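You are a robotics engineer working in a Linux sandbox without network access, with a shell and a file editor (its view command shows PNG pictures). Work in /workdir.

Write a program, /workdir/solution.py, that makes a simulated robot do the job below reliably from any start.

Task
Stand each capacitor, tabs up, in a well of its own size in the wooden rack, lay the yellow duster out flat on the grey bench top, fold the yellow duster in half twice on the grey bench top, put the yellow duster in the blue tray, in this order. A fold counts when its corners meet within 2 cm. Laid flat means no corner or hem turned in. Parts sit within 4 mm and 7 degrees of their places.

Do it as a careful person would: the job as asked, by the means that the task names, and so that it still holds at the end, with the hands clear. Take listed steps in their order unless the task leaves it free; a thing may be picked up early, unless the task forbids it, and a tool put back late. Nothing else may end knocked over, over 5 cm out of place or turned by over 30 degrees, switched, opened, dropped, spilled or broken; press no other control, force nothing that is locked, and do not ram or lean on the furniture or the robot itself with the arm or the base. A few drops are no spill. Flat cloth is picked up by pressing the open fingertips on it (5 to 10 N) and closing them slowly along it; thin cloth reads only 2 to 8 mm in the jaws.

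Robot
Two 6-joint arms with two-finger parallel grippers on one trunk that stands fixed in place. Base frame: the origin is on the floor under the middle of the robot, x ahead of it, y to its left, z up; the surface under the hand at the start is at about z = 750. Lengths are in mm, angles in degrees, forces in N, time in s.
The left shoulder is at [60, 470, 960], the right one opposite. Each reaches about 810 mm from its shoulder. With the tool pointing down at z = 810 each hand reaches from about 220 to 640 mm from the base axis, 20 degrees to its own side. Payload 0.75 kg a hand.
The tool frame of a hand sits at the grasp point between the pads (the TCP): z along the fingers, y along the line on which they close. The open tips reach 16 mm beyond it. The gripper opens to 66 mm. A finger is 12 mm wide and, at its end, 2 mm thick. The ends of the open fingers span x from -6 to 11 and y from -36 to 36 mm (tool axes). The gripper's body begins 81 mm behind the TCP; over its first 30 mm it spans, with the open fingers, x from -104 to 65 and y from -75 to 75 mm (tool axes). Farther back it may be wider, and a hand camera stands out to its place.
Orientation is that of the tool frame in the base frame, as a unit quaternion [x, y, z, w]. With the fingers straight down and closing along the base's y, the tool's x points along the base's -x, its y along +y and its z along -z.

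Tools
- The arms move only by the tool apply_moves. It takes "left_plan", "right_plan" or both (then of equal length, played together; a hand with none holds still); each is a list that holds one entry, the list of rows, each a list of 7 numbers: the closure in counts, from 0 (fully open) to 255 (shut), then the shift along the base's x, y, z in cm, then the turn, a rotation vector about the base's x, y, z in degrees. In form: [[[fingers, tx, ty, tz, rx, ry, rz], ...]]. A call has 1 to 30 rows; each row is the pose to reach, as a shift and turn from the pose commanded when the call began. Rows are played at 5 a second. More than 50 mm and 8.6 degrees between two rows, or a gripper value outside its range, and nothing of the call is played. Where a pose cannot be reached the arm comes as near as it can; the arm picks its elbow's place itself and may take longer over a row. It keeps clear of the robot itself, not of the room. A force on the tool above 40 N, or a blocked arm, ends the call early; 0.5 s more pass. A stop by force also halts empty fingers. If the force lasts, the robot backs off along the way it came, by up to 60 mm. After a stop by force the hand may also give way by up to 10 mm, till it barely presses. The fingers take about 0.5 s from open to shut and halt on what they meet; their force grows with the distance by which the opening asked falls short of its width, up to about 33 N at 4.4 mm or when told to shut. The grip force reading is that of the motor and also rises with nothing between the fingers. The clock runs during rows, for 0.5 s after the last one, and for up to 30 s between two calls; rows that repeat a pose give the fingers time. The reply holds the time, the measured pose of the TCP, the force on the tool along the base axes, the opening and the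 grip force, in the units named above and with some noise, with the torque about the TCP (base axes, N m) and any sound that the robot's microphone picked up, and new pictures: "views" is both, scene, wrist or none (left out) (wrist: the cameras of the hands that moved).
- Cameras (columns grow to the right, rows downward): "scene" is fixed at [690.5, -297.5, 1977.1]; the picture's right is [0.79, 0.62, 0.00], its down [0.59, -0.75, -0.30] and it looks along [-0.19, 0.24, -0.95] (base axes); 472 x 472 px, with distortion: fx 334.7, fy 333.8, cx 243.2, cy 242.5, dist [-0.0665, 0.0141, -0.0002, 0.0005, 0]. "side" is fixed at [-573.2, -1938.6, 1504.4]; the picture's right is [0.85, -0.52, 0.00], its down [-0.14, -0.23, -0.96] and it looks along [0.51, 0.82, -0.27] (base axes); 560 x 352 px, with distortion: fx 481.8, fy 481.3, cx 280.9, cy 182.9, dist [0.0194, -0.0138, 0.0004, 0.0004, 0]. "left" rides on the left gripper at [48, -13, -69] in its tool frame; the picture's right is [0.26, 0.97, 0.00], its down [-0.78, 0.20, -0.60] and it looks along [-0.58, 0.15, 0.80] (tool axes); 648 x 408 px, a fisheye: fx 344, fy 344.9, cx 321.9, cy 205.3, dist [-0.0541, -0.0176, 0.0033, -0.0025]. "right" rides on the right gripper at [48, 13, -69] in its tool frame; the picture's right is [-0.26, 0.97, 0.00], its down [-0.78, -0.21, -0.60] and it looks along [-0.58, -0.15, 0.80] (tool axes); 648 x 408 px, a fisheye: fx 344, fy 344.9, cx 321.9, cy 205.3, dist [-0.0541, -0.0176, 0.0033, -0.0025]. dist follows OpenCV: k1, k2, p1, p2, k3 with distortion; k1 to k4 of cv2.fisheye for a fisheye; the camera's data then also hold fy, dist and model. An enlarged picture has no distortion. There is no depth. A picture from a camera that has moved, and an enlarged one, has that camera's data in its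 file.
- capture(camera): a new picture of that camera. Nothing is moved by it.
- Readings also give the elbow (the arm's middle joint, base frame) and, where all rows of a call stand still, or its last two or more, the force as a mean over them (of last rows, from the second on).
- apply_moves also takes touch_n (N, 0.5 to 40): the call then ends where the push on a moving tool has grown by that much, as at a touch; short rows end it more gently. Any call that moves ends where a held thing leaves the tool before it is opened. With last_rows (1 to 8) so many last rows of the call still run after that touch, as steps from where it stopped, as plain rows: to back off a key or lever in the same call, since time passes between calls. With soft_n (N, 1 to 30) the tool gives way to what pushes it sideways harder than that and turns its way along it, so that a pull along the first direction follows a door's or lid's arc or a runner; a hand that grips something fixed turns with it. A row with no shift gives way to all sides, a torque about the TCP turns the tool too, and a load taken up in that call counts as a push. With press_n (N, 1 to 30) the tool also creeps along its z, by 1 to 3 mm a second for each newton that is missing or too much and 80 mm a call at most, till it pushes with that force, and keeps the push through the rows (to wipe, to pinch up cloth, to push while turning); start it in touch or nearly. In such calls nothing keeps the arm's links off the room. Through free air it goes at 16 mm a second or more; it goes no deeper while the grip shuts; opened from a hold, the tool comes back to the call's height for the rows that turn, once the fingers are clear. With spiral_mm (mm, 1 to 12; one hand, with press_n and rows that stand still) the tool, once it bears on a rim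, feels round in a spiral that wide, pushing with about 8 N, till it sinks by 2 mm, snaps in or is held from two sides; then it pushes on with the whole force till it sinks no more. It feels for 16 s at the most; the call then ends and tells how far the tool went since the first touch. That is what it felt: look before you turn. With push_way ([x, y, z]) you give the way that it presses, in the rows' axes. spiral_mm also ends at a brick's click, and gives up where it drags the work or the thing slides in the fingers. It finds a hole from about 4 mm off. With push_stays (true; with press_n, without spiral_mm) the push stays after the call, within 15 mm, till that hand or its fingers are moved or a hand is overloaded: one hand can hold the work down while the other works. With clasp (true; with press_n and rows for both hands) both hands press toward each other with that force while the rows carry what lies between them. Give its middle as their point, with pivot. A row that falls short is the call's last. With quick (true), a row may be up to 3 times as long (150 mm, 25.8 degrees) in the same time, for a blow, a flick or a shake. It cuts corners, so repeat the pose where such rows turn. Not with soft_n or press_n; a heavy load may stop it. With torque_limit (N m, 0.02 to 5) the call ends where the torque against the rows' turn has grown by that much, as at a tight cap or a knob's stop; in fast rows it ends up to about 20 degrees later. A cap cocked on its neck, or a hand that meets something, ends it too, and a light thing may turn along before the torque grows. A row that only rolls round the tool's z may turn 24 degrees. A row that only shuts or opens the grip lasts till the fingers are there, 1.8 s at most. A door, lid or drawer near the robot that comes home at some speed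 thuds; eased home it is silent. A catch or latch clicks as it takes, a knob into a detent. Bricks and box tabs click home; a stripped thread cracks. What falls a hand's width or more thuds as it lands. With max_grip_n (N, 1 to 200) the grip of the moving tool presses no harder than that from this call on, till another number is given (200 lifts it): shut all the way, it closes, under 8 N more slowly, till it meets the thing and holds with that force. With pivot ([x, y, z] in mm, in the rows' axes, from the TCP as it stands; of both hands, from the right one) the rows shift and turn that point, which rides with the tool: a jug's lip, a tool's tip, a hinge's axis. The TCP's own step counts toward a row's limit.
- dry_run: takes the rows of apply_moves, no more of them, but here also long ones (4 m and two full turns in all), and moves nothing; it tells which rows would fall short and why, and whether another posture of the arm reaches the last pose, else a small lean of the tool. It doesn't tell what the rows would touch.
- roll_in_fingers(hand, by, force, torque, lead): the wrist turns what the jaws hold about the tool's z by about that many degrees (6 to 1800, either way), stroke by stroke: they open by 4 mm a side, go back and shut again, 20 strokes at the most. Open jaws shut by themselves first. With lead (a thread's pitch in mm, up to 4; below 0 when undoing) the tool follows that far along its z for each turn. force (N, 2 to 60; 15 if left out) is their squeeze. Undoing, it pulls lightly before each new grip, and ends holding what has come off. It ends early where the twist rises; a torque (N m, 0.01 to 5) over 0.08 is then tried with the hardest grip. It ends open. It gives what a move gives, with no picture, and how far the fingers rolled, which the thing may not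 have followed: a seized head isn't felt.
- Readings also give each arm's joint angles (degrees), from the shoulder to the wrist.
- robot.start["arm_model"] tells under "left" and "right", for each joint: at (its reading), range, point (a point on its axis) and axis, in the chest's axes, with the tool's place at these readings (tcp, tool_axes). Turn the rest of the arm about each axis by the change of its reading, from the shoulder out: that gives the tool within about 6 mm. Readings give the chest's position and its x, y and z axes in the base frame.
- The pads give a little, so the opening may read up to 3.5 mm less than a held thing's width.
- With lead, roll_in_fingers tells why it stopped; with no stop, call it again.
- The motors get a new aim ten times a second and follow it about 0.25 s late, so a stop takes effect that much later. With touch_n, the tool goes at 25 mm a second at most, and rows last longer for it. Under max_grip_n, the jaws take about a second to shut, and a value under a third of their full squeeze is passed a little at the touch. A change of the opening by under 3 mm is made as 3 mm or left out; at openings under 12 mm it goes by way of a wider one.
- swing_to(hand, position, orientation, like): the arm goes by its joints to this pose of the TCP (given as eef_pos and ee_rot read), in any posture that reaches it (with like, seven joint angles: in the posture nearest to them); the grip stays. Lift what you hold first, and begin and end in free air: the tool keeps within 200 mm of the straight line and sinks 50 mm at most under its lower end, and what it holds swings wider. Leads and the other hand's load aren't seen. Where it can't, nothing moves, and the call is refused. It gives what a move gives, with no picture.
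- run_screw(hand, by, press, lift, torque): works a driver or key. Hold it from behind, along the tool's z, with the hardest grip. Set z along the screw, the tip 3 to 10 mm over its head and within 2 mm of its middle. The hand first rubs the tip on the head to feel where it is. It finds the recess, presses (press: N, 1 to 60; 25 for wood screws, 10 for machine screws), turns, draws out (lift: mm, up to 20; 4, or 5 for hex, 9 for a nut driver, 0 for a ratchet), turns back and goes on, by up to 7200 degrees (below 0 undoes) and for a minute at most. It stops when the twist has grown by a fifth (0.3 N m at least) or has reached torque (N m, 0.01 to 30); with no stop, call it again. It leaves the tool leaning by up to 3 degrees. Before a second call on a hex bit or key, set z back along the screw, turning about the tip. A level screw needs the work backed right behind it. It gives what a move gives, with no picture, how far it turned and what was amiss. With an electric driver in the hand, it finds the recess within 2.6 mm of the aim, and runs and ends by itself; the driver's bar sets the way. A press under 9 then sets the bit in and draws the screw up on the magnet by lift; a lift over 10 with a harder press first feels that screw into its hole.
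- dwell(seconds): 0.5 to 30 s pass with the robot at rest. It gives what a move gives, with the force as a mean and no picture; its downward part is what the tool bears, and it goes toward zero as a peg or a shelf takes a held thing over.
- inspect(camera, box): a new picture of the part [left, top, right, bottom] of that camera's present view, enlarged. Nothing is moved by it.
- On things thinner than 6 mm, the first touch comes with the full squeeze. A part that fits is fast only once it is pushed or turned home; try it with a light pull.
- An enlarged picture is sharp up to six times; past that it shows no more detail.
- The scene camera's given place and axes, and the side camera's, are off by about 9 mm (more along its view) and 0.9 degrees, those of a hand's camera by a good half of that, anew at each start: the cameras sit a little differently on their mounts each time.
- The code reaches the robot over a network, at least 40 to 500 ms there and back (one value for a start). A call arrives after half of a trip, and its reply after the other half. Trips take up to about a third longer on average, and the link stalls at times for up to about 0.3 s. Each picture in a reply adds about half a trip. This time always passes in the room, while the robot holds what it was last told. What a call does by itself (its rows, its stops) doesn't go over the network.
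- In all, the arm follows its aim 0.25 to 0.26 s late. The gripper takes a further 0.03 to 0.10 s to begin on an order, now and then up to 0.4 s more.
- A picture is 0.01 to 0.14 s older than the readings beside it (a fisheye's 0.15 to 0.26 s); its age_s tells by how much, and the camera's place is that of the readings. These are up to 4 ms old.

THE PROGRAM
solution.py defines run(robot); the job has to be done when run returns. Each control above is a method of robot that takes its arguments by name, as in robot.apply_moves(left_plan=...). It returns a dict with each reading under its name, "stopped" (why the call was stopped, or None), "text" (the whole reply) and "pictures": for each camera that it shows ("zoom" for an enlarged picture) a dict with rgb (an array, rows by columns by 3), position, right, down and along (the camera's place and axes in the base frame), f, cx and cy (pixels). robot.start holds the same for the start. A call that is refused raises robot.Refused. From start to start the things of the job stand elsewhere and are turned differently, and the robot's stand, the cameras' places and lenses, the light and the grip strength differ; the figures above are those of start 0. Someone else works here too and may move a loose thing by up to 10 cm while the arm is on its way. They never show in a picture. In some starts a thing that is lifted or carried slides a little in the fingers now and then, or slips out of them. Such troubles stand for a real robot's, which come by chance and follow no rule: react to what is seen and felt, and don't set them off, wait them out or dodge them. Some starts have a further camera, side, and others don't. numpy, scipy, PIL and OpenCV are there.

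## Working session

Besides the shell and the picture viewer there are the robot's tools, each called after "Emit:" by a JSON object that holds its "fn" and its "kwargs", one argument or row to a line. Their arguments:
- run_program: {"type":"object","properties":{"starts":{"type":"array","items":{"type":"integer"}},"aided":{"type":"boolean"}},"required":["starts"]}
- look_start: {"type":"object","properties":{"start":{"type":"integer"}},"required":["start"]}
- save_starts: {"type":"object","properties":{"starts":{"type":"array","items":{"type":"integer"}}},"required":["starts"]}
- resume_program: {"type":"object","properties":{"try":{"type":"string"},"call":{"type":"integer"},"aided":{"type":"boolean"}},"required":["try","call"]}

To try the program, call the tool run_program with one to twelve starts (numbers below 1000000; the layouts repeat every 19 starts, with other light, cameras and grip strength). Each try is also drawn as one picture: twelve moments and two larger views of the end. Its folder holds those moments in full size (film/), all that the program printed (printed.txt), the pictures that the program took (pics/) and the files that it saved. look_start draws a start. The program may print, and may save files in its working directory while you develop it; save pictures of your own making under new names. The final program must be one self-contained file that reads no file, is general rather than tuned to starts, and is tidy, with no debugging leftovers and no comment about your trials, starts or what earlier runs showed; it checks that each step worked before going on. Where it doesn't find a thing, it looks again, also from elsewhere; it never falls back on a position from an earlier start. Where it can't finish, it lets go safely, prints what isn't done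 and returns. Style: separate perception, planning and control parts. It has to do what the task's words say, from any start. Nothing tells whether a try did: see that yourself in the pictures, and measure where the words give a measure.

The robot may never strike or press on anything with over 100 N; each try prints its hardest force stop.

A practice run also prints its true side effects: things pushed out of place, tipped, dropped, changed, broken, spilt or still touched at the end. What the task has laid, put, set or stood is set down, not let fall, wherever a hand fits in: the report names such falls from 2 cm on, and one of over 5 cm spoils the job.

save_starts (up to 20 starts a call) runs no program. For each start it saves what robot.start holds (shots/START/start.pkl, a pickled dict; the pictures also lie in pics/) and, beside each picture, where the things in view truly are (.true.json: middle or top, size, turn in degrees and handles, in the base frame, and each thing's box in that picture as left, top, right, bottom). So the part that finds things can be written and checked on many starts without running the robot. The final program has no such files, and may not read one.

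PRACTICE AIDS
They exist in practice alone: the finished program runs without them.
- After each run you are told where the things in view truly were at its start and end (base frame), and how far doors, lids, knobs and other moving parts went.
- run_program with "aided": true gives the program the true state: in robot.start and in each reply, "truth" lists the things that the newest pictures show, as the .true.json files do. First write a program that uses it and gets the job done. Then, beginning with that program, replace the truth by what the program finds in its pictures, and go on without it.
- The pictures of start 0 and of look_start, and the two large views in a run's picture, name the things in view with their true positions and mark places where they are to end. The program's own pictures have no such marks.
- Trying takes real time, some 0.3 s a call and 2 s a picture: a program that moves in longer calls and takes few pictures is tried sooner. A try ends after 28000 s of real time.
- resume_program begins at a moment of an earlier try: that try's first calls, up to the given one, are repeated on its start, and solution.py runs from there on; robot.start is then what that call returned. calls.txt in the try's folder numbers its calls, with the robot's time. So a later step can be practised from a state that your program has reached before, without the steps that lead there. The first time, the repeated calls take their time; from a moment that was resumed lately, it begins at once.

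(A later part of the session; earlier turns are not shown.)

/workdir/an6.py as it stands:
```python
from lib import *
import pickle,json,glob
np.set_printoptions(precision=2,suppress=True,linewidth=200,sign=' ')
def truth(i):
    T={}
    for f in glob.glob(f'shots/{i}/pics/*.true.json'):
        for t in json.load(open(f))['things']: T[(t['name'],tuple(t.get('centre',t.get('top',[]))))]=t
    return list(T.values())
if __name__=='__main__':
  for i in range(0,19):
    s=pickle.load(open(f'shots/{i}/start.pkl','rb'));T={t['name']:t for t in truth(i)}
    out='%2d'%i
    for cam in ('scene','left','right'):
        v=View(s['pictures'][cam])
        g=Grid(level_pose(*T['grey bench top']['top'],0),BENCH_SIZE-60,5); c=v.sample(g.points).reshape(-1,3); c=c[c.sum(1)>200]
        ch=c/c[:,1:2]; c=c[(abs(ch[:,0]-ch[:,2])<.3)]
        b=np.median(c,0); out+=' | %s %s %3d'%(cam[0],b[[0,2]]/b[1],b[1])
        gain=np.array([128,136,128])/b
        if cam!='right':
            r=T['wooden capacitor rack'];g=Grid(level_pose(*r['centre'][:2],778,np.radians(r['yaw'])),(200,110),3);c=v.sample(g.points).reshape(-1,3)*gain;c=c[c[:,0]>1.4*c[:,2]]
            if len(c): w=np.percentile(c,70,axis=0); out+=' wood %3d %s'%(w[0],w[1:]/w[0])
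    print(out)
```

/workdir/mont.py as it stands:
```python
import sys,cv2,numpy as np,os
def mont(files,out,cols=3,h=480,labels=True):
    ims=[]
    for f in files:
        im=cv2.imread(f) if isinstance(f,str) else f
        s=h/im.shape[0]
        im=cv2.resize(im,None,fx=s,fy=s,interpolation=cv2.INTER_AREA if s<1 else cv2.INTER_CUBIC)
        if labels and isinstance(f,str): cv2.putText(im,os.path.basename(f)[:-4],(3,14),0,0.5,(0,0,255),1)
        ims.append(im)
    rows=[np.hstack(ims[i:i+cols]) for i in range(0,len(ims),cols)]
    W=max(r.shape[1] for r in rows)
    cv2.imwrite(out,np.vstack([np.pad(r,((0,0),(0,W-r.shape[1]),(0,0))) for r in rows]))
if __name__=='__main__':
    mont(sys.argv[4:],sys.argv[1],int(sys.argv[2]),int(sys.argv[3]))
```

```bash
cd /workdir && cat src/h_control.py && cat src/e_duster.py && cat dev_m0.py dev_m1.py dev_m2.py dev_m3.py
```

```text
# ======================================================================================================
# Control
# ======================================================================================================

ROW_TIME, MOST_ROWS = 0.2, 30
ROW_SHIFT, ROW_TURN = 48.0, np.radians(8.3)
STIFFNESS = np.array([43.0, 265.0, 227.0, 10.0, 37.0, 10.4])  # of the joints, in N m per radian


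class Friction:
    """Learns how far from its aim each joint comes to rest: it sags under its load and drags against its motion."""

    def __init__(self):
        # For each joint, in degrees: offset, sag per N m, drag, drag per N m.
        self.terms = np.array([[0, 0, 0.12, 0], [0, 0.11, 0.2, 0.075], [0, 0.05, 0.15, 0.06]] + [[0, 0, 0.25, 0]] * 3)
        self.spread = np.tile(np.diag(np.array([0.15, 0.04, 0.1, 0.02]) ** 2), (6, 1, 1))

    @staticmethod
    def _factors(torques, ways):
        return np.stack([np.ones(6), torques, -ways, -ways * np.abs(torques)], 1)

    def lag(self, torques, ways):
        return np.radians(np.sum(self._factors(torques, ways) * self.terms, 1))

    def learn(self, torques, ways, lag, travel):
        """Takes in the lag of those joints that came to rest after moving."""
        misses = np.degrees(lag - self.lag(torques, ways))
        for i, factors in enumerate(self._factors(torques, ways)):
            if abs(ways[i]) > 0.9 and abs(misses[i]) < 1.5:
                self.spread[i] += np.diag([1.0, 0, 0.3, 0]) * (0.02 + 0.002 * min(np.degrees(travel), 30)) ** 2
                gain = self.spread[i] @ factors / (factors @ self.spread[i] @ factors + 0.06 ** 2)
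                self.terms[i] += gain * misses[i]
                self.terms[i, 2:] = np.maximum(self.terms[i, 2:], 0.0)
                self.spread[i] -= np.outer(gain, factors @ self.spread[i])

    def expect_new_load(self):
        self.spread[:, 0, 0] += np.array([0, 0.3, 0.2, 0.1, 0.2, 0]) ** 2


class Arm:
    """What is known of one arm: its readings, the pose that it was last told, and its grip."""

    def __init__(self, side, start):
        self.side = side
        self.model, self.friction = ArmModel(side, start), Friction()
        self.frame = View(start['pictures'][side])
        self.bench_colour = bench_colour(self.frame)
        self.command, self.guessed = None, False
        self.closure = 0.0
        self.read(start)

    def read(self, reply):
        joints = np.radians(np.array(reply[self.side + '_joint angles'])[Chain.JOINTS])
        pose, jacobian, _ = self.model.chain.forward(joints)
        miss, shifts = reply[self.side + '_eef_pos'] - pose[:3, 3], jacobian[:3]
        self.joints = joints + shifts.T @ np.linalg.solve(shifts @ shifts.T + 150 ** 2 * np.eye(3), miss)
        self.opening = reply[self.side + '_gripper_width']
        self.grip_force = reply[self.side + '_gripper_force']

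    @property
    def pose(self):
        return self.model.tool(self.joints)

    @property
    def position(self):
        return self.pose[:3, 3]

    @property
    def tip(self):
        return carry(self.pose, TIP)

    @property
    def sign(self):
        """The way along y to this arm's own side."""
        return 1 if self.side == 'left' else -1

    def joints_along(self, poses):
        track, joints = [], self.joints
        for pose in poses:
            joints = self.model.joints_for(pose, joints)
            if joints is None or self.model.chain.margin(joints) < np.radians(1):
                raise Trouble(f'the {self.side} arm does not reach {np.round(pose[:3, 3])}')
            track.append(joints)
        return np.array(track)

    def aims_along(self, track):
        """Joint aims that make up for sag and drag, and the way in which each joint moves last."""
        aims, ways, former = [], np.zeros(6), self.joints
        for joints in track:
            step = joints - former
            ways = np.where(np.abs(step) > np.radians(0.015), np.sign(step), ways)
            former = np.where(np.abs(step) > np.radians(0.015), joints, former)
            aims.append(joints - self.friction.lag(self.model.chain.weight_torques(joints), ways))
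        return aims, ways

    def resting_aim(self, joints):
        """The aim under which the joints stay where they are without creeping."""
        return joints - self.friction.lag(self.model.chain.weight_torques(joints), np.zeros(6))

    def pressing_aim(self, joints, force):
        """The aim under which the fingertips, held up at these joints, press down with this force."""
        pose, jacobian, _ = self.model.chain.forward(joints)
        torques = -force * (jacobian[:3].T + np.cross(jacobian[3:].T, pose[:3, :3] @ TIP)) @ UP / 1000
        lag = self.friction.lag(self.model.chain.weight_torques(joints), np.clip(torques / 0.3, -1, 1))
        return joints + torques / STIFFNESS - lag

    def row(self, command, closure):
        swing = turn_vector(command[:3, :3] @ self.command[:3, :3].T)
        return [float(value) for value in np.r_[closure, (command[:3, 3] - self.command[:3, 3]) / 10, np.degrees(swing)]]


def closure_for(opening):
    return float(np.clip(255 * (1 - opening / FULL_OPENING), 0, 255))


def separation(first, second):
    """Distance and angle between two poses."""
    return np.linalg.norm(first[:3, 3] - second[:3, 3]), np.linalg.norm(turn_vector(first[:3, :3] @ second[:3, :3].T))


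def timed_rows(routes, speed, spin):
    """The poses, row by row, along routes of equally many poses, played together with a gentle start and end."""
    legs = np.array([[separation(a, b) for a, b in zip(route, route[1:])] for route in routes]).max(0)
    ends = np.r_[0, np.cumsum(np.maximum(legs[:, 0] / speed, np.degrees(legs[:, 1]) / spin) + 1e-6)]
    count = int(np.ceil(ends[-1] / ROW_TIME + (0.9 if ends[-1] > 0.05 else 0)))
    paces = np.minimum(1.0, np.minimum(np.arange(1, count + 1), np.arange(count, 0, -1)) / 2)
    marks = np.interp(np.cumsum(paces) / paces.sum() * ends[-1], ends, np.arange(len(ends)))
    spots = [(min(int(mark), len(legs) - 1), mark - min(int(mark), len(legs) - 1)) for mark in marks]
    return [[blend(route[leg], route[leg + 1], share) for leg, share in spots] for route in routes]


def within_row_limits(starts, commands):
    """The rows of commands for several arms, with more put in wherever a step would be too long."""
    rows, former = [], starts
    for row in zip(*commands):
        steps = np.array([separation(a, b) for a, b in zip(former, row)]) / (ROW_SHIFT, ROW_TURN)
        parts = int(steps.max()) + 1
        rows += [[blend(a, b, (i + 1) / parts) for a, b in zip(former, row)] for i in range(parts)]
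        former = row
    return rows


class Rig:
    """The robot's two arms and its cameras. Poses are true ones, as far as the arms' models know."""

    def __init__(self, robot):
        self.robot = robot
        self.left, self.right = self.arms = tuple(Arm(side, robot.start) for side in ('left', 'right'))
        scene = View(robot.start['pictures']['scene'])
        self.scene_pose, self.scene_given, self.scene_colour = scene.pose, scene.pose, bench_colour(scene)
        self.scene_frame = scene

    def other(self, arm):
        return self.right if arm is self.left else self.left

    def _call(self, control, **arguments):
        reply = getattr(self.robot, control)(**arguments)
        if 'left_joint angles' in reply:
            for arm in self.arms:
                arm.read(reply)
        return reply

    def _swing(self, arm, joints):
        command = arm.model.chain.pose(arm.resting_aim(joints))
        reply = self._call('swing_to', hand=arm.side, position=command[:3, 3].tolist(),
                           orientation=Rotation.from_matrix(command[:3, :3]).as_quat().tolist(),
                           like=np.insert(np.degrees(joints), 2, 0.0).tolist())
        arm.command, arm.guessed = None if reply['stopped'] else command, False

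    def know_command(self, arm):
        """Rows count from the pose last told, which a stop or a press changes; a swing on the spot sets it anew."""
        for _ in range(3):
            if arm.command is None or arm.guessed:
                try:
                    self._swing(arm, arm.joints)
                except self.robot.Refused:        # too near to the other hand: a guess has to do till they are apart
                    if arm.command is None:
                        arm.command, arm.guessed = arm.model.chain.pose(arm.resting_aim(arm.joints)), True
                    return
        if arm.command is None:
            raise Trouble(f'the {arm.side} arm is held up')

    def _play(self, arms, rows, closures=None, **options):
        """Plays rows of commands; gives the last reply."""
        calls = -(-len(rows) // MOST_ROWS)
        for part in np.array_split(np.arange(len(rows)), calls):
            plans = {arm.side + '_plan': [[arm.row(rows[k][i], arm.closure if closures is None else closures[k][i])
                                           for k in part]] for i, arm in enumerate(arms)}
            reply = self._call('apply_moves', **plans, **options)
            for i, arm in enumerate(arms):
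                arm.command = None if reply['stopped'] else rows[part[-1]][i]
            if reply['stopped']:
                break
        return reply

    def move(self, routes, speed=160.0, spin=36.0, free=True):
        """Takes each arm through its list of poses; with `free` nothing is to hold the hands back."""
        arms = list(routes)
        for arm in arms:
            self.know_command(arm)
        timed = timed_rows([[arm.pose] + list(routes[arm]) for arm in arms], speed, spin)
        tracks = [arm.joints_along(poses) for arm, poses in zip(arms, timed)]
        plans = [arm.aims_along(track) for arm, track in zip(arms, tracks)]
        commands = [[arm.model.chain.pose(aim) for aim in aims + [aims[-1], arm.resting_aim(track[-1])]]
                    for arm, track, (aims, _) in zip(arms, tracks, plans)]
        before = [arm.joints for arm in arms]
        reply = self._play(arms, within_row_limits([arm.command for arm in arms], commands))
        if reply['stopped']:
            raise Trouble(reply['stopped'])
        for arm, track, (aims, ways), was in zip(arms, tracks, plans, before):
            if np.abs(arm.joints - track[-1]).max() > np.radians(1.4 if free else 4.0):
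                arm.command = None                # the robot has changed the order, to keep clear of itself
            elif free:
                moved = np.abs(arm.joints - was) > np.radians(0.08)
                arm.friction.learn(arm.model.chain.weight_torques(arm.joints), ways * moved,
                                   arm.joints - aims[-1], np.abs(track[-1] - was).max())

    def go(self, arm, *poses, **manner):
        self.move({arm: poses}, **manner)

    def settle(self, arm, pose, tolerance=0.5, tries=4):
        """Corrects the hand's pose till it is within `tolerance` mm."""
        for _ in range(tries):
            distance, angle = separation(arm.pose, pose)
            if distance + 60 * angle < tolerance:
                return
            self.go(arm, pose, speed=60)

    def press(self, routes, forces, openings=None):
        """Takes the fingertips through these poses, one to a row, pressing down with this force, or with a force each.

        `openings` holds the grips' opening for each row.
        """
        arms = list(routes)
        for arm in arms:
            self.know_command(arm)
        commands = [[arm.model.chain.pose(arm.pressing_aim(joints, force)) for joints in arm.joints_along(routes[arm])]
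                    for arm, force in zip(arms, np.broadcast_to(forces, len(arms)))]
        rows = within_row_limits([arm.command for arm in arms], commands)
        closures = [[arm.closure for arm in arms]] * len(rows)
        if openings is not None:
            closures[-len(openings):] = [[closure_for(opening)] * len(arms) for opening in openings]
        for arm, closure in zip(arms, closures[-1]):
            arm.closure = closure
        return self._play(arms, rows, closures)

    def grip(self, openings, rows=1, **options):
        """Sets the openings of the hands, which stand still, over so many rows."""
        arms = list(openings)
        for arm in arms:
            self.know_command(arm)
        closures = np.linspace([arm.closure for arm in arms], [closure_for(openings[arm]) for arm in arms], rows + 1)[1:]
        for arm, closure in zip(arms, closures[-1]):
            arm.closure = closure
        self._play(arms, [[arm.command for arm in arms]] * rows, closures, **options)

    def look(self, arm, points=None):
        """A picture from a hand's camera, enlarged round `points` if they are given."""
        if points is None:
            view = View(self._call('capture', camera=arm.side)['pictures'][arm.side])
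            arm.bench_colour = bench_colour(view, arm.bench_colour)
            arm.joints = arm.model.joints_behind(view, arm.joints)
            pose = arm.pose @ arm.model.seat
        else:
            box = arm.frame.placed(arm.pose @ arm.model.seat).box_round(points)
            view = View(self._call('inspect', camera=arm.side, box=box)['pictures']['zoom'])
            arm.bench_colour = bench_colour(view, arm.bench_colour)
            pose = arm.pose @ arm.model.seat @ inverse(arm.model.chain.pose(arm.joints) @ arm.model.mount) @ view.pose
        view.rgb *= GREY / arm.bench_colour
        return view.placed(pose)

    def overview(self, points=None):
        """A picture from the scene camera, enlarged round `points` if they are given."""
        if points is None:
            view = View(self._call('capture', camera='scene')['pictures']['scene'])
        else:
            box = self.scene_frame.placed(self.scene_pose).box_round(points)
            view = View(self._call('inspect', camera='scene', box=box)['pictures']['zoom'])
        self.scene_colour = bench_colour(view, self.scene_colour)
        view.rgb *= GREY / self.scene_colour
        return view.placed(self.scene_pose @ inverse(self.scene_given) @ view.pose)


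# ======================================================================================================
# Perception: the duster
# ======================================================================================================

def cloth_colour(rgb):
    return ramp(-blueness(rgb), 0.12, 0.4)


def stripe_colour(rgb):
    return ramp(-shares(rgb)[0], -0.8, -0.6)


def cloth_pattern(rgb):
    return np.stack([cloth_colour(rgb), cloth_colour(rgb) * stripe_colour(rgb)], -1)


@dataclass(eq=False)
class Corner:
    """A corner of the duster's outline."""
    point: np.ndarray
    sides: np.ndarray                        # the two directions that lead away from it
    likeness: float                          # of the pattern to that at a true corner
    blunt: float                             # how much of its tip is missing

    @property
    def inward(self):
        return unit(self.sides.sum(0))

    @property
    def true(self):
        return self.likeness > 0.6


class Footprint:
    """The duster as it lies on a level, from pictures and their masks; each picture fills in what those before it hide."""

    def __init__(self, pictures, grid):
        self.grid, self.seen = grid, np.zeros(grid.points.shape[:2], bool)
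        self.rgb = np.full(grid.points.shape, GREY, np.float32)
        for view, hidden in pictures:
            new = (view.sample(grid.points, ~hidden) > 0.99) & ~self.seen
            self.rgb[new] = view.sample(grid.points, smooth(view.rgb, 0.5))[new]
            self.seen |= new
        cloth = cv2.morphologyEx((cloth_colour(self.rgb) > 0.5).astype(np.uint8), cv2.MORPH_OPEN, np.ones((3, 3)))
        contours = [each for each in cv2.findContours(cloth, cv2.RETR_EXTERNAL, cv2.CHAIN_APPROX_NONE)[0]
                    if cv2.contourArea(each) * grid.step ** 2 > 600 and self._yellow_within(each)]
        self.cloth = cv2.drawContours(np.zeros_like(cloth), contours, -1, 1, cv2.FILLED) > 0
        self.outlines = [grid.point(each[:, 0]) for each in contours]

    def _yellow_within(self, contour):
        inside = cv2.drawContours(np.zeros(self.seen.shape, np.uint8), [contour], -1, 1, cv2.FILLED) > 0
        return np.mean(blueness(self.rgb[inside]) < -0.42) > 0.2

    @property
    def points(self):
        return self.grid.points[self.cloth]

    @property
    def area(self):
        return self.cloth.sum() * self.grid.step ** 2

    def value(self, image, points):
        return values_at(image, self.grid.cell(points), 0.0)

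    def depth(self):
        """How far each cell lies inside the outline."""
        return cv2.distanceTransform(self.cloth.astype(np.uint8), cv2.DIST_L2, 3) * self.grid.step

    def unseen_border(self):
        """Points of the outline at which the duster may go on out of sight."""
        points = np.vstack(self.outlines + [np.zeros((0, 3))])
        return points[self.value(cv2.erode(self.seen.astype(np.uint8), np.ones((5, 5)), borderValue=0), points) < 0.5]

    def _likeness(self, point, sides):
        u, v = np.meshgrid(np.arange(2.0, 64.0), np.arange(2.0, 64.0))
        points = point + u[..., None] * sides[0] + v[..., None] * sides[1]
        shown = self.value(self.cloth, points) > 0.99
        if shown.mean() < 0.6:
            return 0.0
        stripes = self.value(stripe_colour(self.rgb), points)[shown]
        patterns = [smooth(((u + a) % CHECK < STRIPE) | ((v + b) % CHECK < STRIPE), 2.0)[shown]
                    for a, b in itertools.product((0, STRIPE), repeat=2)]
        return max(unit(stripes - stripes.mean()) @ unit(pattern - pattern.mean()) for pattern in patterns)

    def _corner_at(self, line, index):
        reach = np.linalg.norm(line - line[index], axis=1)
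        arms = []
        for way in (-1, 1):
            run = (index + way * np.arange(min(len(line), int(60 / self.grid.step)))) % len(line)
            run = run[:np.argmax(np.r_[reach[run], np.inf] > 32)]
            points = line[run[reach[run] > 6]]
            if len(points) < 8:
                return None
            _, spread, axes = np.linalg.svd(points - points.mean(0), full_matrices=False)
            if spread[1] > 1.3 * np.sqrt(len(points)) or self.value(self.seen, points + 3 * unit(line[index] - line.mean(0))).mean() < 0.6:
                return None
            arms.append((points.mean(0), axes[0] * np.sign(axes[0] @ (points.mean(0) - line[index]))))
        (first, first_way), (second, second_way) = arms
        if abs(first_way @ second_way) > 0.45:
            return None
        sides = np.array([first_way, second_way])
        point = first + first_way * np.linalg.solve((sides * [[1], [-1]]).T[:2], (second - first)[:2])[0]
        blunt = flat_distance(line, point).min()
        if blunt > 9 or self.value(self.cloth, (point + 15 * sides.sum(0))[None])[0] < 0.5:
            return None
        return Corner(point, sides, self._likeness(point, sides), blunt)

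    def corners(self):
        """The outline's square corners, the truest first."""
        found, span = [], int(20 / self.grid.step)
        for line in self.outlines:
            sharpness = np.sum(unit(np.roll(line, span, 0) - line) * unit(np.roll(line, -span, 0) - line), 1)
            for index in np.argsort(-sharpness):
                if sharpness[index] < -0.6:
                    break
                if sharpness[index] >= sharpness.take(np.arange(index - span // 2, index + span // 2), mode='wrap').max():
                    corner = self._corner_at(line, index)
                    if corner is not None and all(flat_distance(corner.point, other.point) > 10 for other in found):
                        found.append(corner)
        return sorted(found, key=lambda corner: -corner.likeness)

    def rectangle(self, size, tolerance):
        """Four points round the outline, if that is a whole rectangle of this size, its long side first; else None."""
        corners = [corner.point for corner in self.corners() if corner.blunt < 0.55 * tolerance]
        for points in itertools.combinations(corners, 4):
            points = np.array(sorted(points, key=lambda point: bearing(point - np.mean(points, 0))))
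            points = np.roll(points, int(flat_distance(points[0], points[1]) < flat_distance(points[1], points[2])), 0)
            lengths = flat_distance(points, np.roll(points, -1, 0))
            sides = outline(points, 4, 0)[0]
            if (np.abs(lengths - np.tile(size, 2)).max() < tolerance
                    and cKDTree(np.vstack(self.outlines)).query(sides)[0].max() < tolerance):
                return points
        return None

    def frame(self):
        """The pose and the size of the least rectangle round the duster; its x is the side that points most ahead."""
        (x, y), size, angle = cv2.minAreaRect(self.points[:, :2].astype(np.float32))
        pose = level_pose(x, y, self.grid.pose[2, 3], wrapped(np.radians(angle), np.pi / 2))
        return pose, np.ptp(carry(inverse(pose), self.points), axis=0)[:2]

    def chord(self, point, way):
        """The two points at which the line through `point` leaves the duster, the one behind first."""
        strip = Grid(level_pose(*point, bearing(way)), (900, 16), 1.0)
        along = strip.local[0, self.value(self.cloth, strip.points).mean(0) > 0.5, 0]
        if len(along) == 0:
            raise Trouble('the duster is not whole in the picture')
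        return point + np.outer(along[[0, -1]], way)

    def halving_points(self, way, insets):
        """The line that halves the duster across `way`: its points this far inside the right edge and the left one."""
        across = np.cross(UP, way)
        ends = self.chord(self.frame()[0][:3, 3], across)
        return [self.chord(end + (inset + 10) * inward, way).mean(0) - 10 * inward
                for end, inset, inward in zip(ends, insets, (across, -across))]

    def follows(self, point, way):
        """How well the stripes round `point` run along and across `way`, from -1 to 1."""
        patch = Grid(level_pose(*point, bearing(way)), (70, 70), 1.0)
        across, along = np.gradient(smooth(self.value(stripe_colour(self.rgb), patch.points), 1.5))
        slopes = along + 1j * across
        return np.cos(np.angle(np.sum(slopes ** 4 / (np.abs(slopes) ** 2 + 1e-9))))

    def drift(self, view, hidden, point, window):
        """By how much a close view shows the duster shifted near `point`; None if it shows something else there."""
        near, wide = (Grid(make_pose(at_height(point, self.grid.pose[2, 3])), (size, size), 1.0) for size in (window, window + 30))
        shown = (view.sample(near.points, ~hidden) > 0.99).astype(np.float32)
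        known = smooth(cloth_pattern(self.value(self.rgb, wide.points)), 1.2)
        seen = smooth(cloth_pattern(view.sample(near.points, smooth(view.rgb, 1.0))), 1.2)
        costs = cv2.matchTemplate(known, seen, cv2.TM_SQDIFF, mask=shown) / max(shown.sum(), 1.0)
        cost, _, cell, _ = cv2.minMaxLoc(costs)
        shift = np.r_[wide.half - near.half - cell, 0.0]
        return shift if cost < 0.07 and np.abs(shift).max() < 14 else None


def lowest_ray(view, hidden, near):
    """The direction in which a camera lower down sees the lowest point of the duster that hangs about `near`; or None."""
    cloth = (blueness(smooth(view.rgb, 0.8)) < -0.22) & ~hidden
    parts, _ = ndimage.label(cloth)
    rays = view.rays(np.argwhere(cloth & (np.bincount(parts.ravel())[parts] > 40))[:, ::-1])
    points = passing(view.position, rays, near)
    fits = (flat_distance(points, near) < 110) & (points[:, 2] > view.position[2])
    return rays[fits][points[fits, 2].argmin()] if fits.any() else None
def begin(robot,path):
    global SPY,rig,room,L,R,E
    rig,E=load_state(robot,'/workdir/runs/'+path+'.pkl'); SPY=rig.robot; room=E['room']; L,R=rig.arms
    for a in rig.arms: a.guessed=getattr(a,'guessed',False)
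    return rig
def gauge():
    if 'T' not in E:
        rig.overview(); rk=SPY.truth['wooden capacitor rack']; tr=SPY.truth['blue tray']
        a=np.array(rk['centre'][:2])-tr['centre'][:2]; b=room.rack[:2,3]-room.tray[:2,3]
        dy=bearing(b)-bearing(a); E['T']=level_pose(*room.rack[:2,3],0,dy)@inverse(level_pose(*rk['centre'][:2],0,0)); print('gauge',pose_change(E['T']))
    return E['T']
def tc(new=False):
    if new: SPY.capture(camera='scene')
    return carry(E['T'],np.array(SPY.truth['yellow duster']['own_corners']))
def I(x): return np.round(np.asarray(x,float)).astype(int).tolist()
def hands(): return f"L{I(L.tip)} {L.opening} R{I(R.tip)} {R.opening}"
def save(name): save_state(rig,name,**E)
def snap(tag):
    near,mid=lane(room); rig.overview(at_height(np.array([near+190,mid])+circle(290,8)[0][:,:2],750.)); print('   *',tag,'call',SPY.before+len(SPY.log),I(tc()),hands())
def tstr(t): return None if t is None else f"{t.arm.side} {I(t.point[:2])} yaw {t.yaw:.0f} lean {t.lean:.0f}"
FMT.update(look_at_duster=lambda r,a:f"area {r.area/1e3:.1f} frame {I(r.frame()[1])} "+' '.join(f"{I(c.point[:2])}/{c.likeness:.2f}/{c.blunt:.0f}" for c in r.corners())+f" truth {I(tc())}",
  first_touch=lambda r,a:tstr(r),apex_touch=lambda r,a:tstr(r),far_corner_touches=lambda r,a:r and [tstr(t) for t in r],
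  find_lowest_corner=lambda r,a:f"{I(r)} truth {I(tc()[tc()[:,2].argmin()])}",
  first_fold_touches=lambda r,a:[tstr(t) for t in r],second_fold_touches=lambda r,a:[tstr(t) for t in r],crease_touch=lambda r,a:tstr(r),lies_flat=lambda r,a:r,
  aim=lambda r,a:[tstr(t) for t in a[1]])
for n in 'pinch_up hang_up take_lowest_corner hold_level raise_edge lay_away put_down open_pleats drag'.split(): FMT[n]=lambda r,a:hands()
_drift=Footprint.drift
def drift(s,*a):
    k=cv2.minMaxLoc; got=[]
    def m(c): got.append(k(c)[0]); return k(c)
    cv2.minMaxLoc=m
    try: r=_drift(s,*a)
    finally: cv2.minMaxLoc=k
    print('    drift',r,'cost %.3f'%got[0]); return r
Footprint.drift=drift
trace(*[n for n in FMT if n in globals()])

def spread(c): return round(max(np.linalg.norm(a-b) for a in c for b in c))
def hs(tag,ref=None):
    c=tc(True); t=np.zeros(3) if ref is None else ref.tip; d=c-t
    print('   #',tag,'x',I(d[:,0]),'y',I(d[:,1]),'z',I(d[:,2]),'spread',spread(c),L.opening,R.opening,'top',SPY.truth['yellow duster'].get('top',''))
_slide=slide_along
def slide_along(rig,touches,shares,force,openings=None):
    r=_slide(rig,touches,shares,force,openings); print('      slide F',force,[(t.arm.opening,t.arm.tip.round(1).tolist()) for t in touches],r['stopped'] or ''); return r
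def run(robot):
    begin(robot,'012_start13/racked'); gauge()
    stand_back(rig)
    fp=look_at_duster(rig,room)
    for n in ('hold_level','raise_edge','lay_from_diagonal'):
        def mk(f,n):
            def g(*a):
                r=f(*a); snap(n); SPY.inspect(camera='side',box=[150,60,430,340]); return r
            return g
        globals()[n]=mk(globals()[n],n)
    spread_out(rig,room,fp)
    stand_back(rig); fp=look_at_duster(rig,room); print(fp.rectangle(DUSTER_SIZE,10)); save('flat')
def run(robot):
    begin(robot,'053_start13/dragged'); gauge()
    cd=carry_duster
    def carry2(rig,routes,speed=150.):
        cd(rig,routes,speed)
        if speed>50: hs('carried',R)
    globals()['carry_duster']=carry2
    fp=look_at_duster(rig,room); print(lies_flat(fp))
    fold_away(rig,room,fp); stand_back(rig); fp=look_at_duster(rig,room); save('folded')
    fold_rightward(rig,room,fp); stand_back(rig); hs('folded2'); save('folded2')
    draw_into_tray(rig,room); stand_back(rig); hs('tray'); look_at_duster(rig,room)
def zoom(a,tag=''):
    v=rig.look(a,carry(a.pose,TIP)+32*box_corners(np.array([2.,2]))+5*UP); save_view(v,f'z{SPY.before+len(SPY.log):04d}_{tag}.png')
def test(k,depth,op,F=9,lean=22,ease=(2,-1),grip=None,name=''):
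    c=tc(True); top=c[3]+(c[2]-c[3])*k/24; e=unit(at_height(c[2]-c[3],0)); n=np.cross(e,UP)
    low=c[0]+e*((top-c[0])@e); low=c[0]+(c[1]-c[0])*(((top-c[0])@e)/((c[1]-c[0])@e)); st=(top-low)@n
    edge=low if st>0 else top
    t=Touch(R,edge+depth*n,degrees_of(n),lean,op); print('TEST',name,'row',k,'stagger %.1f'%st,'lateral',round((c[3]-c[0])@e),round((c[2]-c[1])@e),'depth',depth,'op',op,'F',F,'lean',lean)
    R.closure=closure_for(op); rig.go(R,t.hover()); rig.go(R,t.pose(12)); rig.settle(R,t.pose(6),1.0,2); press_on(rig,[t],F); print('   off',(R.tip-carry(t.pose(),TIP)).round(1)); zoom(R,name+'a')
    for _ in range(3):
        if not slide_along(rig,[t],[1],F,[0.])['stopped']: break
    zoom(R,name+'b')
    for f in ease: slide_along(rig,[t],[1]*3,f)
    zoom(R,name+'c')
    rig.move({R:[t.pose(30)]},speed=30,free=False); zoom(R,name+'d'); print('   lifted',R.opening,I(tc(True)-c))
    open_pleats(rig,[t])
def run(robot):
    begin(robot,'066_start13/folded'); gauge()
    rig.go(R,P((300,0,880),0,22))
    test(12,10,60,name='1')
    test(18,1,50,F=7,name='2')
    test(6,10,66,name='3')
    test(15,2,50,F=5,lean=8,name='4')
```

```bash
cd /workdir; cat dev_common.py; cat lg.sh; ls; ls tries 2>/dev/null | tail -5
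```

```text
import pickle, time, os
np.set_printoptions(precision=2,suppress=True,linewidth=200,sign=' ')
class Spy:
    """Wraps the robot: keeps the newest truth and a log of calls."""
    def __init__(s,robot): s.r=robot; s.start=robot.start; s.Refused=robot.Refused; s.truth={}; s.before=0; s.log=[]; s.last=robot.start; s.t=0; s.note(robot.start)
    def note(s,r):
        for t in r.get('truth') or []:
            if 'capacitor' in t['name'] and 'rack' not in t['name']: continue
            s.truth[t['name']]=t
        if r.get('truth'): s.all=r['truth']
        s.t=r.get('t',s.t)
    def __getattr__(s,name):
        f=getattr(s.r,name)
        def g(**kw):
            t=time.time(); r=f(**kw); s.note(r); s.last=r
            s.log.append((name,{k:v for k,v in kw.items()},{k:v for k,v in r.items() if k not in('pictures',)},time.time()-t))
            return r
        return g
def save_state(rig,name,**extra):
    r=rig.robot; rig.robot=None
    pickle.dump((rig.__dict__,extra),open(name,'wb')) ; rig.robot=r
def P(p,yaw=0,lean=0,roll=0): return make_pose(p,tool_axes(yaw,lean,roll))
def save_view(v,name): cv2.imwrite(name,np.clip(v.rgb,0,255).astype(np.uint8)[...,::-1])
class _U(pickle.Unpickler):
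    def find_class(s,m,n): return globals()[n] if n in globals() and not m.startswith(('numpy','builtins','copyreg','scipy')) else super().find_class(m,n)
class _P(pickle.Pickler):
    def reducer_override(s,o):
        if isinstance(o,type) and globals().get(o.__name__) is o and o.__module__==__name__: return (eval,('__import__("builtins").KLASS["%s"]'%o.__name__,))
        return NotImplemented
import builtins; builtins.KLASS=globals()
def dump(o,name): _P(open(name,'wb')).dump(o)
def load(name): return pickle.load(open(name,'rb'))
def save_state(rig,name,**extra):
    spy=rig.robot; d=dict(rig.__dict__); d.pop('robot')
    n=getattr(spy,'before',0)+len(spy.log); dump((d,extra,n),name+'.pkl'); print('STATE',name,'call',n,'t',spy.t,'real',round(sum(l[3] for l in spy.log)))
def load_state(robot,name):
    d,extra,n=load(name); rig=Rig.__new__(Rig); rig.__dict__.update(d)
    if robot is not None: rig.robot=Spy(robot); rig.robot.before=n
    return rig,extra
_LOG=[None]
def print(*a,**k):
    if __name__ in('__main__','off') and not os.path.exists('solution.py') or os.getcwd()=='/workdir': return builtins.print(*a,**k)
    if _LOG[0] is None: _LOG[0]=open('log.txt','w')
    builtins.print(*a,**k,file=_LOG[0],flush=True)
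FMT={}
def trace(*names):
    for n in names:
        def mk(f,n):
            def g(*a,**k):
                try: r=f(*a,**k)
                except Trouble as e:
                    print(' ',n,'TROUBLE',e,'call',SPY.before+len(SPY.log),'t',SPY.t); raise
                print(' ',n,'call',SPY.before+len(SPY.log),'t',SPY.t,FMT.get(n,lambda r,a:'')(r,a)); return r
            return g
        globals()[n]=mk(globals()[n],n)
#!/bin/bash
# lg.sh run : compact log
date; cut -c1-${2:-210} runs/$1/log.txt | sed 's/ gf [0-9.]* F \[[^]]*\]//g; s/ stopped None//; s/  */ /g'
an1.py
an10.py
an11.py
an12.py
an13.py
an14.py
an15.py
an16.py
an17.py
an18.py
an19.py
an2.py
an20.py
an21.py
an22.py
an23.py
an24.py
an25.py
an26.py
an27.py
an28.py
an29.py
an3.py
an30.py
an31.py
an32.py
an33.py
an34.py
an35.py
an36.py
an37.py
an38.py
an39.py
an4.py
an40.py
an41.py
an42.py
an43.py
an44.py
an45.py
an5.py
an6.py
an7.py
an8.py
an9.py
build.py
cal.pkl
cal_0.pkl
cal_12.pkl
dev_c1.py
dev_caps.py
dev_common.py
dev_ctl.py
dev_d1.py
dev_k0.py
dev_k1.py
dev_k10.py
dev_k11.py
dev_k12.py
dev_k13.py
dev_k14.py
dev_k15.py
dev_k16.py
dev_k17.py
dev_k18.py
dev_k19.py
dev_k2.py
dev_k20.py
dev_k21.py
dev_k22.py
dev_k23.py
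dev_k3.py
dev_k4.py
dev_k5.py
dev_k6.py
dev_k7.py
dev_k8.py
dev_k9.py
dev_m0.py
dev_m1.py
dev_m2.py
dev_m3.py
dev_p1.py
dev_survey.py
geo.py
lg.sh
lib.py
mont.py
off.py
pics
rooms.pkl
runs
sheet.py
shots
solution.py
src
start0
v
```

```bash
cd /workdir && ./lg.sh 066_start13 220; ./lg.sh 067_start13 220 | grep -v slide; ls runs | tail -20; cat off.py
```

```text
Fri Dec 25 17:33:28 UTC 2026
 look_at_duster call 408 t 675.8 area 117.7 frame [398, 301] [656, -132]/0.93/2 [268, 175]/0.92/1 [258, -117]/0.91/1 [661, 163]/0.88/1 truth [[657, -131, 751], [663, 165, 752], [269, 175, 751], [262, -117, 760]]
 lies_flat call 408 t 675.8 True
True
 first_fold_touches call 408 t 675.8 ['left [465, 160] yaw -92 lean 12', 'right [457, -109] yaw 88 lean 12']
 drift [ 1. 0. 0.] cost 0.002
 drift [ 0. 0. 0.] cost 0.002
 aim call 411 t 681.6 ['left [466, 160] yaw -92 lean 12', 'right [457, -109] yaw 88 lean 12']
 slide F 7 [(5.4, [464.5, 157.4, 753.6]), (3.8, [457.7, -109.3, 751.9])] 
 slide F 2 [(5.1, [463.9, 156.6, 753.6]), (3.5, [458.0, -109.1, 752.2])] 
 slide F -1 [(2.4, [465.4, 154.2, 755.1]), (2.2, [459.3, -103.3, 755.8])] 
 pinch_up call 417 t 696.1 L[465, 155, 765] 2.4 R[458, -104, 764] 2.2
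 # carried x [4, 2, 9, -5] y [-14, 278, 289, -1] z [-185, -174, -161, -183] spread 304 2.4 2.2 top 
 # carried x [-178, -175, -164, -181] y [-15, 279, 290, -4] z [-11, -9, -10, -2] spread 305 2.4 2.2 top 
 look_at_duster call 426 t 714.0 area 59.8 frame [201, 306] [475, -130]/0.82/2 [481, 165]/0.64/0 truth [[283, -129, 752], [285, 165, 754], [296, 176, 753], [280, -119, 761]]
STATE folded call 426 t 714.0 real 110
 second_fold_touches call 426 t 714.0 ['left [461, 20] yaw -1 lean 12', 'right [297, 23] yaw -1 lean 22']
 drift [ 2. 0. 0.] cost 0.005
 drift [ 0. 0. 0.] cost 0.009
 aim call 429 t 719.1 ['left [463, 20] yaw -1 lean 12', 'right [297, 23] yaw -1 lean 22']
 slide F 9 [(6.2, [462.5, 17.7, 754.1]), (11.6, [297.3, 20.8, 753.4])] 
 slide F 2 [(5.9, [463.3, 17.0, 754.1]), (11.3, [298.2, 21.4, 753.5])] 
 slide F -1 [(5.9, [469.4, 15.7, 759.9]), (11.3, [303.2, 22.7, 756.3])] 
 pinch_up call 435 t 733.4 L[466, 20, 760] 5.9 R[302, 23, 766] 11.3
 # carried x [85, 89, -14, -19] y [-116, -12, 0, -10] z [-152, -145, -121, -113] spread 156 5.9 10.3 top 
 # carried x [87, 85, -11, -7] y [23, 133, 120, 112] z [-16, -5, -16, -16] spread 137 5.9 10.3 top 
 # folded2 x [389, 387, 291, 295] y [16, 127, 112, 104] z [751, 762, 751, 751] spread 137 30.0 30.2 top 
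STATE folded2 call 443 t 750.8 real 234
 look_at_duster call 445 t 750.8 area 29.1 frame [221, 156] [284, -32]/0.86/1 [483, -25]/0.55/3 [290, 110]/0.30/1 truth [[389, 16, 751], [387, 127, 762], [291, 112, 751], [295, 104, 751]]
 crease_touch call 445 t 750.8 right [395, -18] yaw 1 lean 5
 drift [ 1. 1. 0.] cost 0.015
 aim call 447 t 755.6 ['right [396, -17] yaw 1 lean 5']
 slide F 9 [(1.9, [399.8, -18.3, 751.5])] 
 slide F 2 [(1.9, [400.6, -17.1, 751.7])] 
 slide F -1 [(1.9, [401.7, -15.8, 752.5])] 
 pinch_up call 453 t 764.6 L[259, 501, 1021] 30.0 R[401, -16, 765] 1.9
 # carried x [20, 23, -117, -115] y [197, 178, 112, 114] z [14, 19, -33, -34] spread 168 30.0 1.9 top 
 # tray x [476, 479, 339, 341] y [-133, -152, -217, -215] z [802, 808, 756, 755] spread 167 30.0 20.0 top 
 look_at_duster call 461 t 775.1 area 39.4 frame [244, 209] [335, -218]/0.86/2 [348, -362]/0.78/2 [533, -348]/0.36/3 truth [[476, -133, 802], [479, -152, 808], [339, -217, 756], [341, -215, 755]]
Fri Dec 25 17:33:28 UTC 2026
TEST 1 row 12 stagger 3.9 lateral 10 12 depth 10 op 60 F 9 lean 22
 off [-2.9 0.9 -0.1]
 lifted 2.4 [[-19, 21, 0], [-22, -22, -3], [-37, -41, 1], [-21, 27, -4]]
 open_pleats call 448 t 749.0 L[257, 500, 1023] 30.5 R[288, 34, 799] 59.7
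TEST 2 row 18 stagger -1.5 lateral 18 -6 depth 1 op 50 F 7 lean 22
 off [ 0.9 -2.5 2.6]
 lifted 0.0 [[0, 0, 0], [0, 1, 0], [-2, 0, -2], [0, 0, 0]]
 open_pleats call 469 t 773.9 L[257, 500, 1023] 30.5 R[277, 88, 845] 50.0
TEST 3 row 6 stagger -4.8 lateral 18 -7 depth 10 op 66 F 9 lean 22
 off [-2.1 -1.7 0.1]
 lifted 3.5 [[-12, 41, -2], [-1, 4, 0], [-1, 9, 1], [-1, 40, 6]]
 open_pleats call 491 t 803.4 L[257, 500, 1023] 30.5 R[268, -49, 795] 65.9
TEST 4 row 15 stagger -2.2 lateral 20 -2 depth 2 op 50 F 5 lean 8
 off [-0.5 -1.5 -0.9]
 lifted 3.8 [[-15, 20, -1], [-9, -16, 0], [-11, -15, -4], [-12, 14, 0]]
 open_pleats call 511 t 829.1 L[257, 500, 1023] 30.5 R[266, 46, 795] 49.7
048_start13
049_start13
050_start13
051_start13
052_start13
053_start13
054_start13
055_start13
056_start13
057_start13
058_start13
059_start13
060_start13
061_start13
062_start13
063_start13
064_start13
065_start13
066_start13
067_start13
from lib import *
exec(open('/workdir/dev_common.py').read())
from an6 import truth
from mont import mont
def bgr(v): return np.clip(getattr(v,'rgb',v),0,255).astype(np.uint8)[...,::-1].copy()
def dots(im,v,pts,c=(0,0,255),s=1):
    for p in v.project(pts).reshape(-1,2): cv2.circle(im,(int(round((p[0]+.5)*s*8-4)),int(round((p[1]+.5)*s*8-4))),6,c,-1,cv2.LINE_AA,3)
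import json,glob,sys
def pic(f):
    d=json.load(open(f[:-4]+'.json')); d['rgb']=cv2.imread(f)[...,::-1]; return d
class Run:
    def __init__(s,run,state='racked',frm=None):
        s.dir='runs/'+run; s.rig,s.E=load_state(None,f'runs/{frm or run}/{state}.pkl'); s.room=s.E['room']
        s.files=sorted(glob.glob(s.dir+'/pics/*.png'),key=lambda f:int(f.split('/')[-1].split('_')[0]))
        s.calls=[l.split() for l in open(s.dir+'/calls.txt')]
        pc=[int(c[0]) for c in s.calls if c[-1] in('capture','inspect')]
        fs=[f for f in s.files if int(f.split('/')[-1].split('_')[0])>0]
        s.bycall=dict(zip(pc[-len(fs):],fs))
    def view(s,f,opening=66):
        if isinstance(f,int): f=s.bycall[f]
        v=View(pic(f)); nm=f.split('_')[-1][:-4]; rig=s.rig
        if nm=='side': return v
        if np.linalg.norm(v.position-rig.scene_given[:3,3])<5:
            v.rgb*=GREY/bench_colour(v,rig.scene_colour); v=v.placed(rig.scene_pose@inverse(rig.scene_given)@v.pose); v.hidden=np.zeros(v.rgb.shape[:2],bool); v.side='scene'; return v
        arm=getattr(rig,nm); v.rgb*=GREY/bench_colour(v,arm.bench_colour)
        q=arm.model.chain.direct(v.pose@inverse(arm.model.mount)); tool=arm.model.tool(q); v=v.placed(tool@arm.model.seat); v.tool=tool; v.hidden=hidden_by_fingers(v,tool,opening); v.side=nm
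        return v
    def views(s,last,n): return [s.view(c) for c in sorted(c for c in s.bycall if c<=last)[-n:]]

def draw_fp(fp,cs=None,h=420):
    im=bgr(fp.rgb); im[~fp.seen]=(90,0,90)
    for o in fp.outlines: cv2.polylines(im,[fp.grid.cell(o).round().astype(np.int32)],True,(255,0,0),1)
    for c in (fp.corners() if cs is None else cs):
        p=tuple(fp.grid.cell(c.point).round().astype(int).tolist())
        for s in c.sides: cv2.line(im,p,tuple(fp.grid.cell(c.point+30*s).round().astype(int).tolist()),(0,255,0) if c.true else (0,0,255),2)
    im=np.ascontiguousarray(im.transpose(1,0,2)[::-1,::-1]); k=h/im.shape[0]; H,W=im.shape[:2]; im=cv2.resize(im,None,fx=k,fy=k,interpolation=cv2.INTER_AREA)
    for c in (fp.corners() if cs is None else cs):
        x,y=fp.grid.cell(c.point); cv2.putText(im,'%.2f'%c.likeness,(int((W-y)*k)-15,int((H-x)*k)-5),0,.45,(255,255,255),1,cv2.LINE_AA)
    return im
def tile(ims,cols,out='v/a.png'):
    h=max(i.shape[0] for i in ims); w=max(i.shape[1] for i in ims); ims=[cv2.copyMakeBorder(i,0,h-i.shape[0]+2,0,w-i.shape[1]+2,0) for i in ims]
    while len(ims)%cols: ims.append(ims[0]*0)
    cv2.imwrite(out,np.vstack([np.hstack(ims[i:i+cols]) for i in range(0,len(ims),cols)]))
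def scene_view(f,rig):
    v=View(pic(f)); v.rgb*=GREY/bench_colour(v,rig.scene_colour); return v.placed(rig.scene_pose@inverse(rig.scene_given)@v.pose)
```

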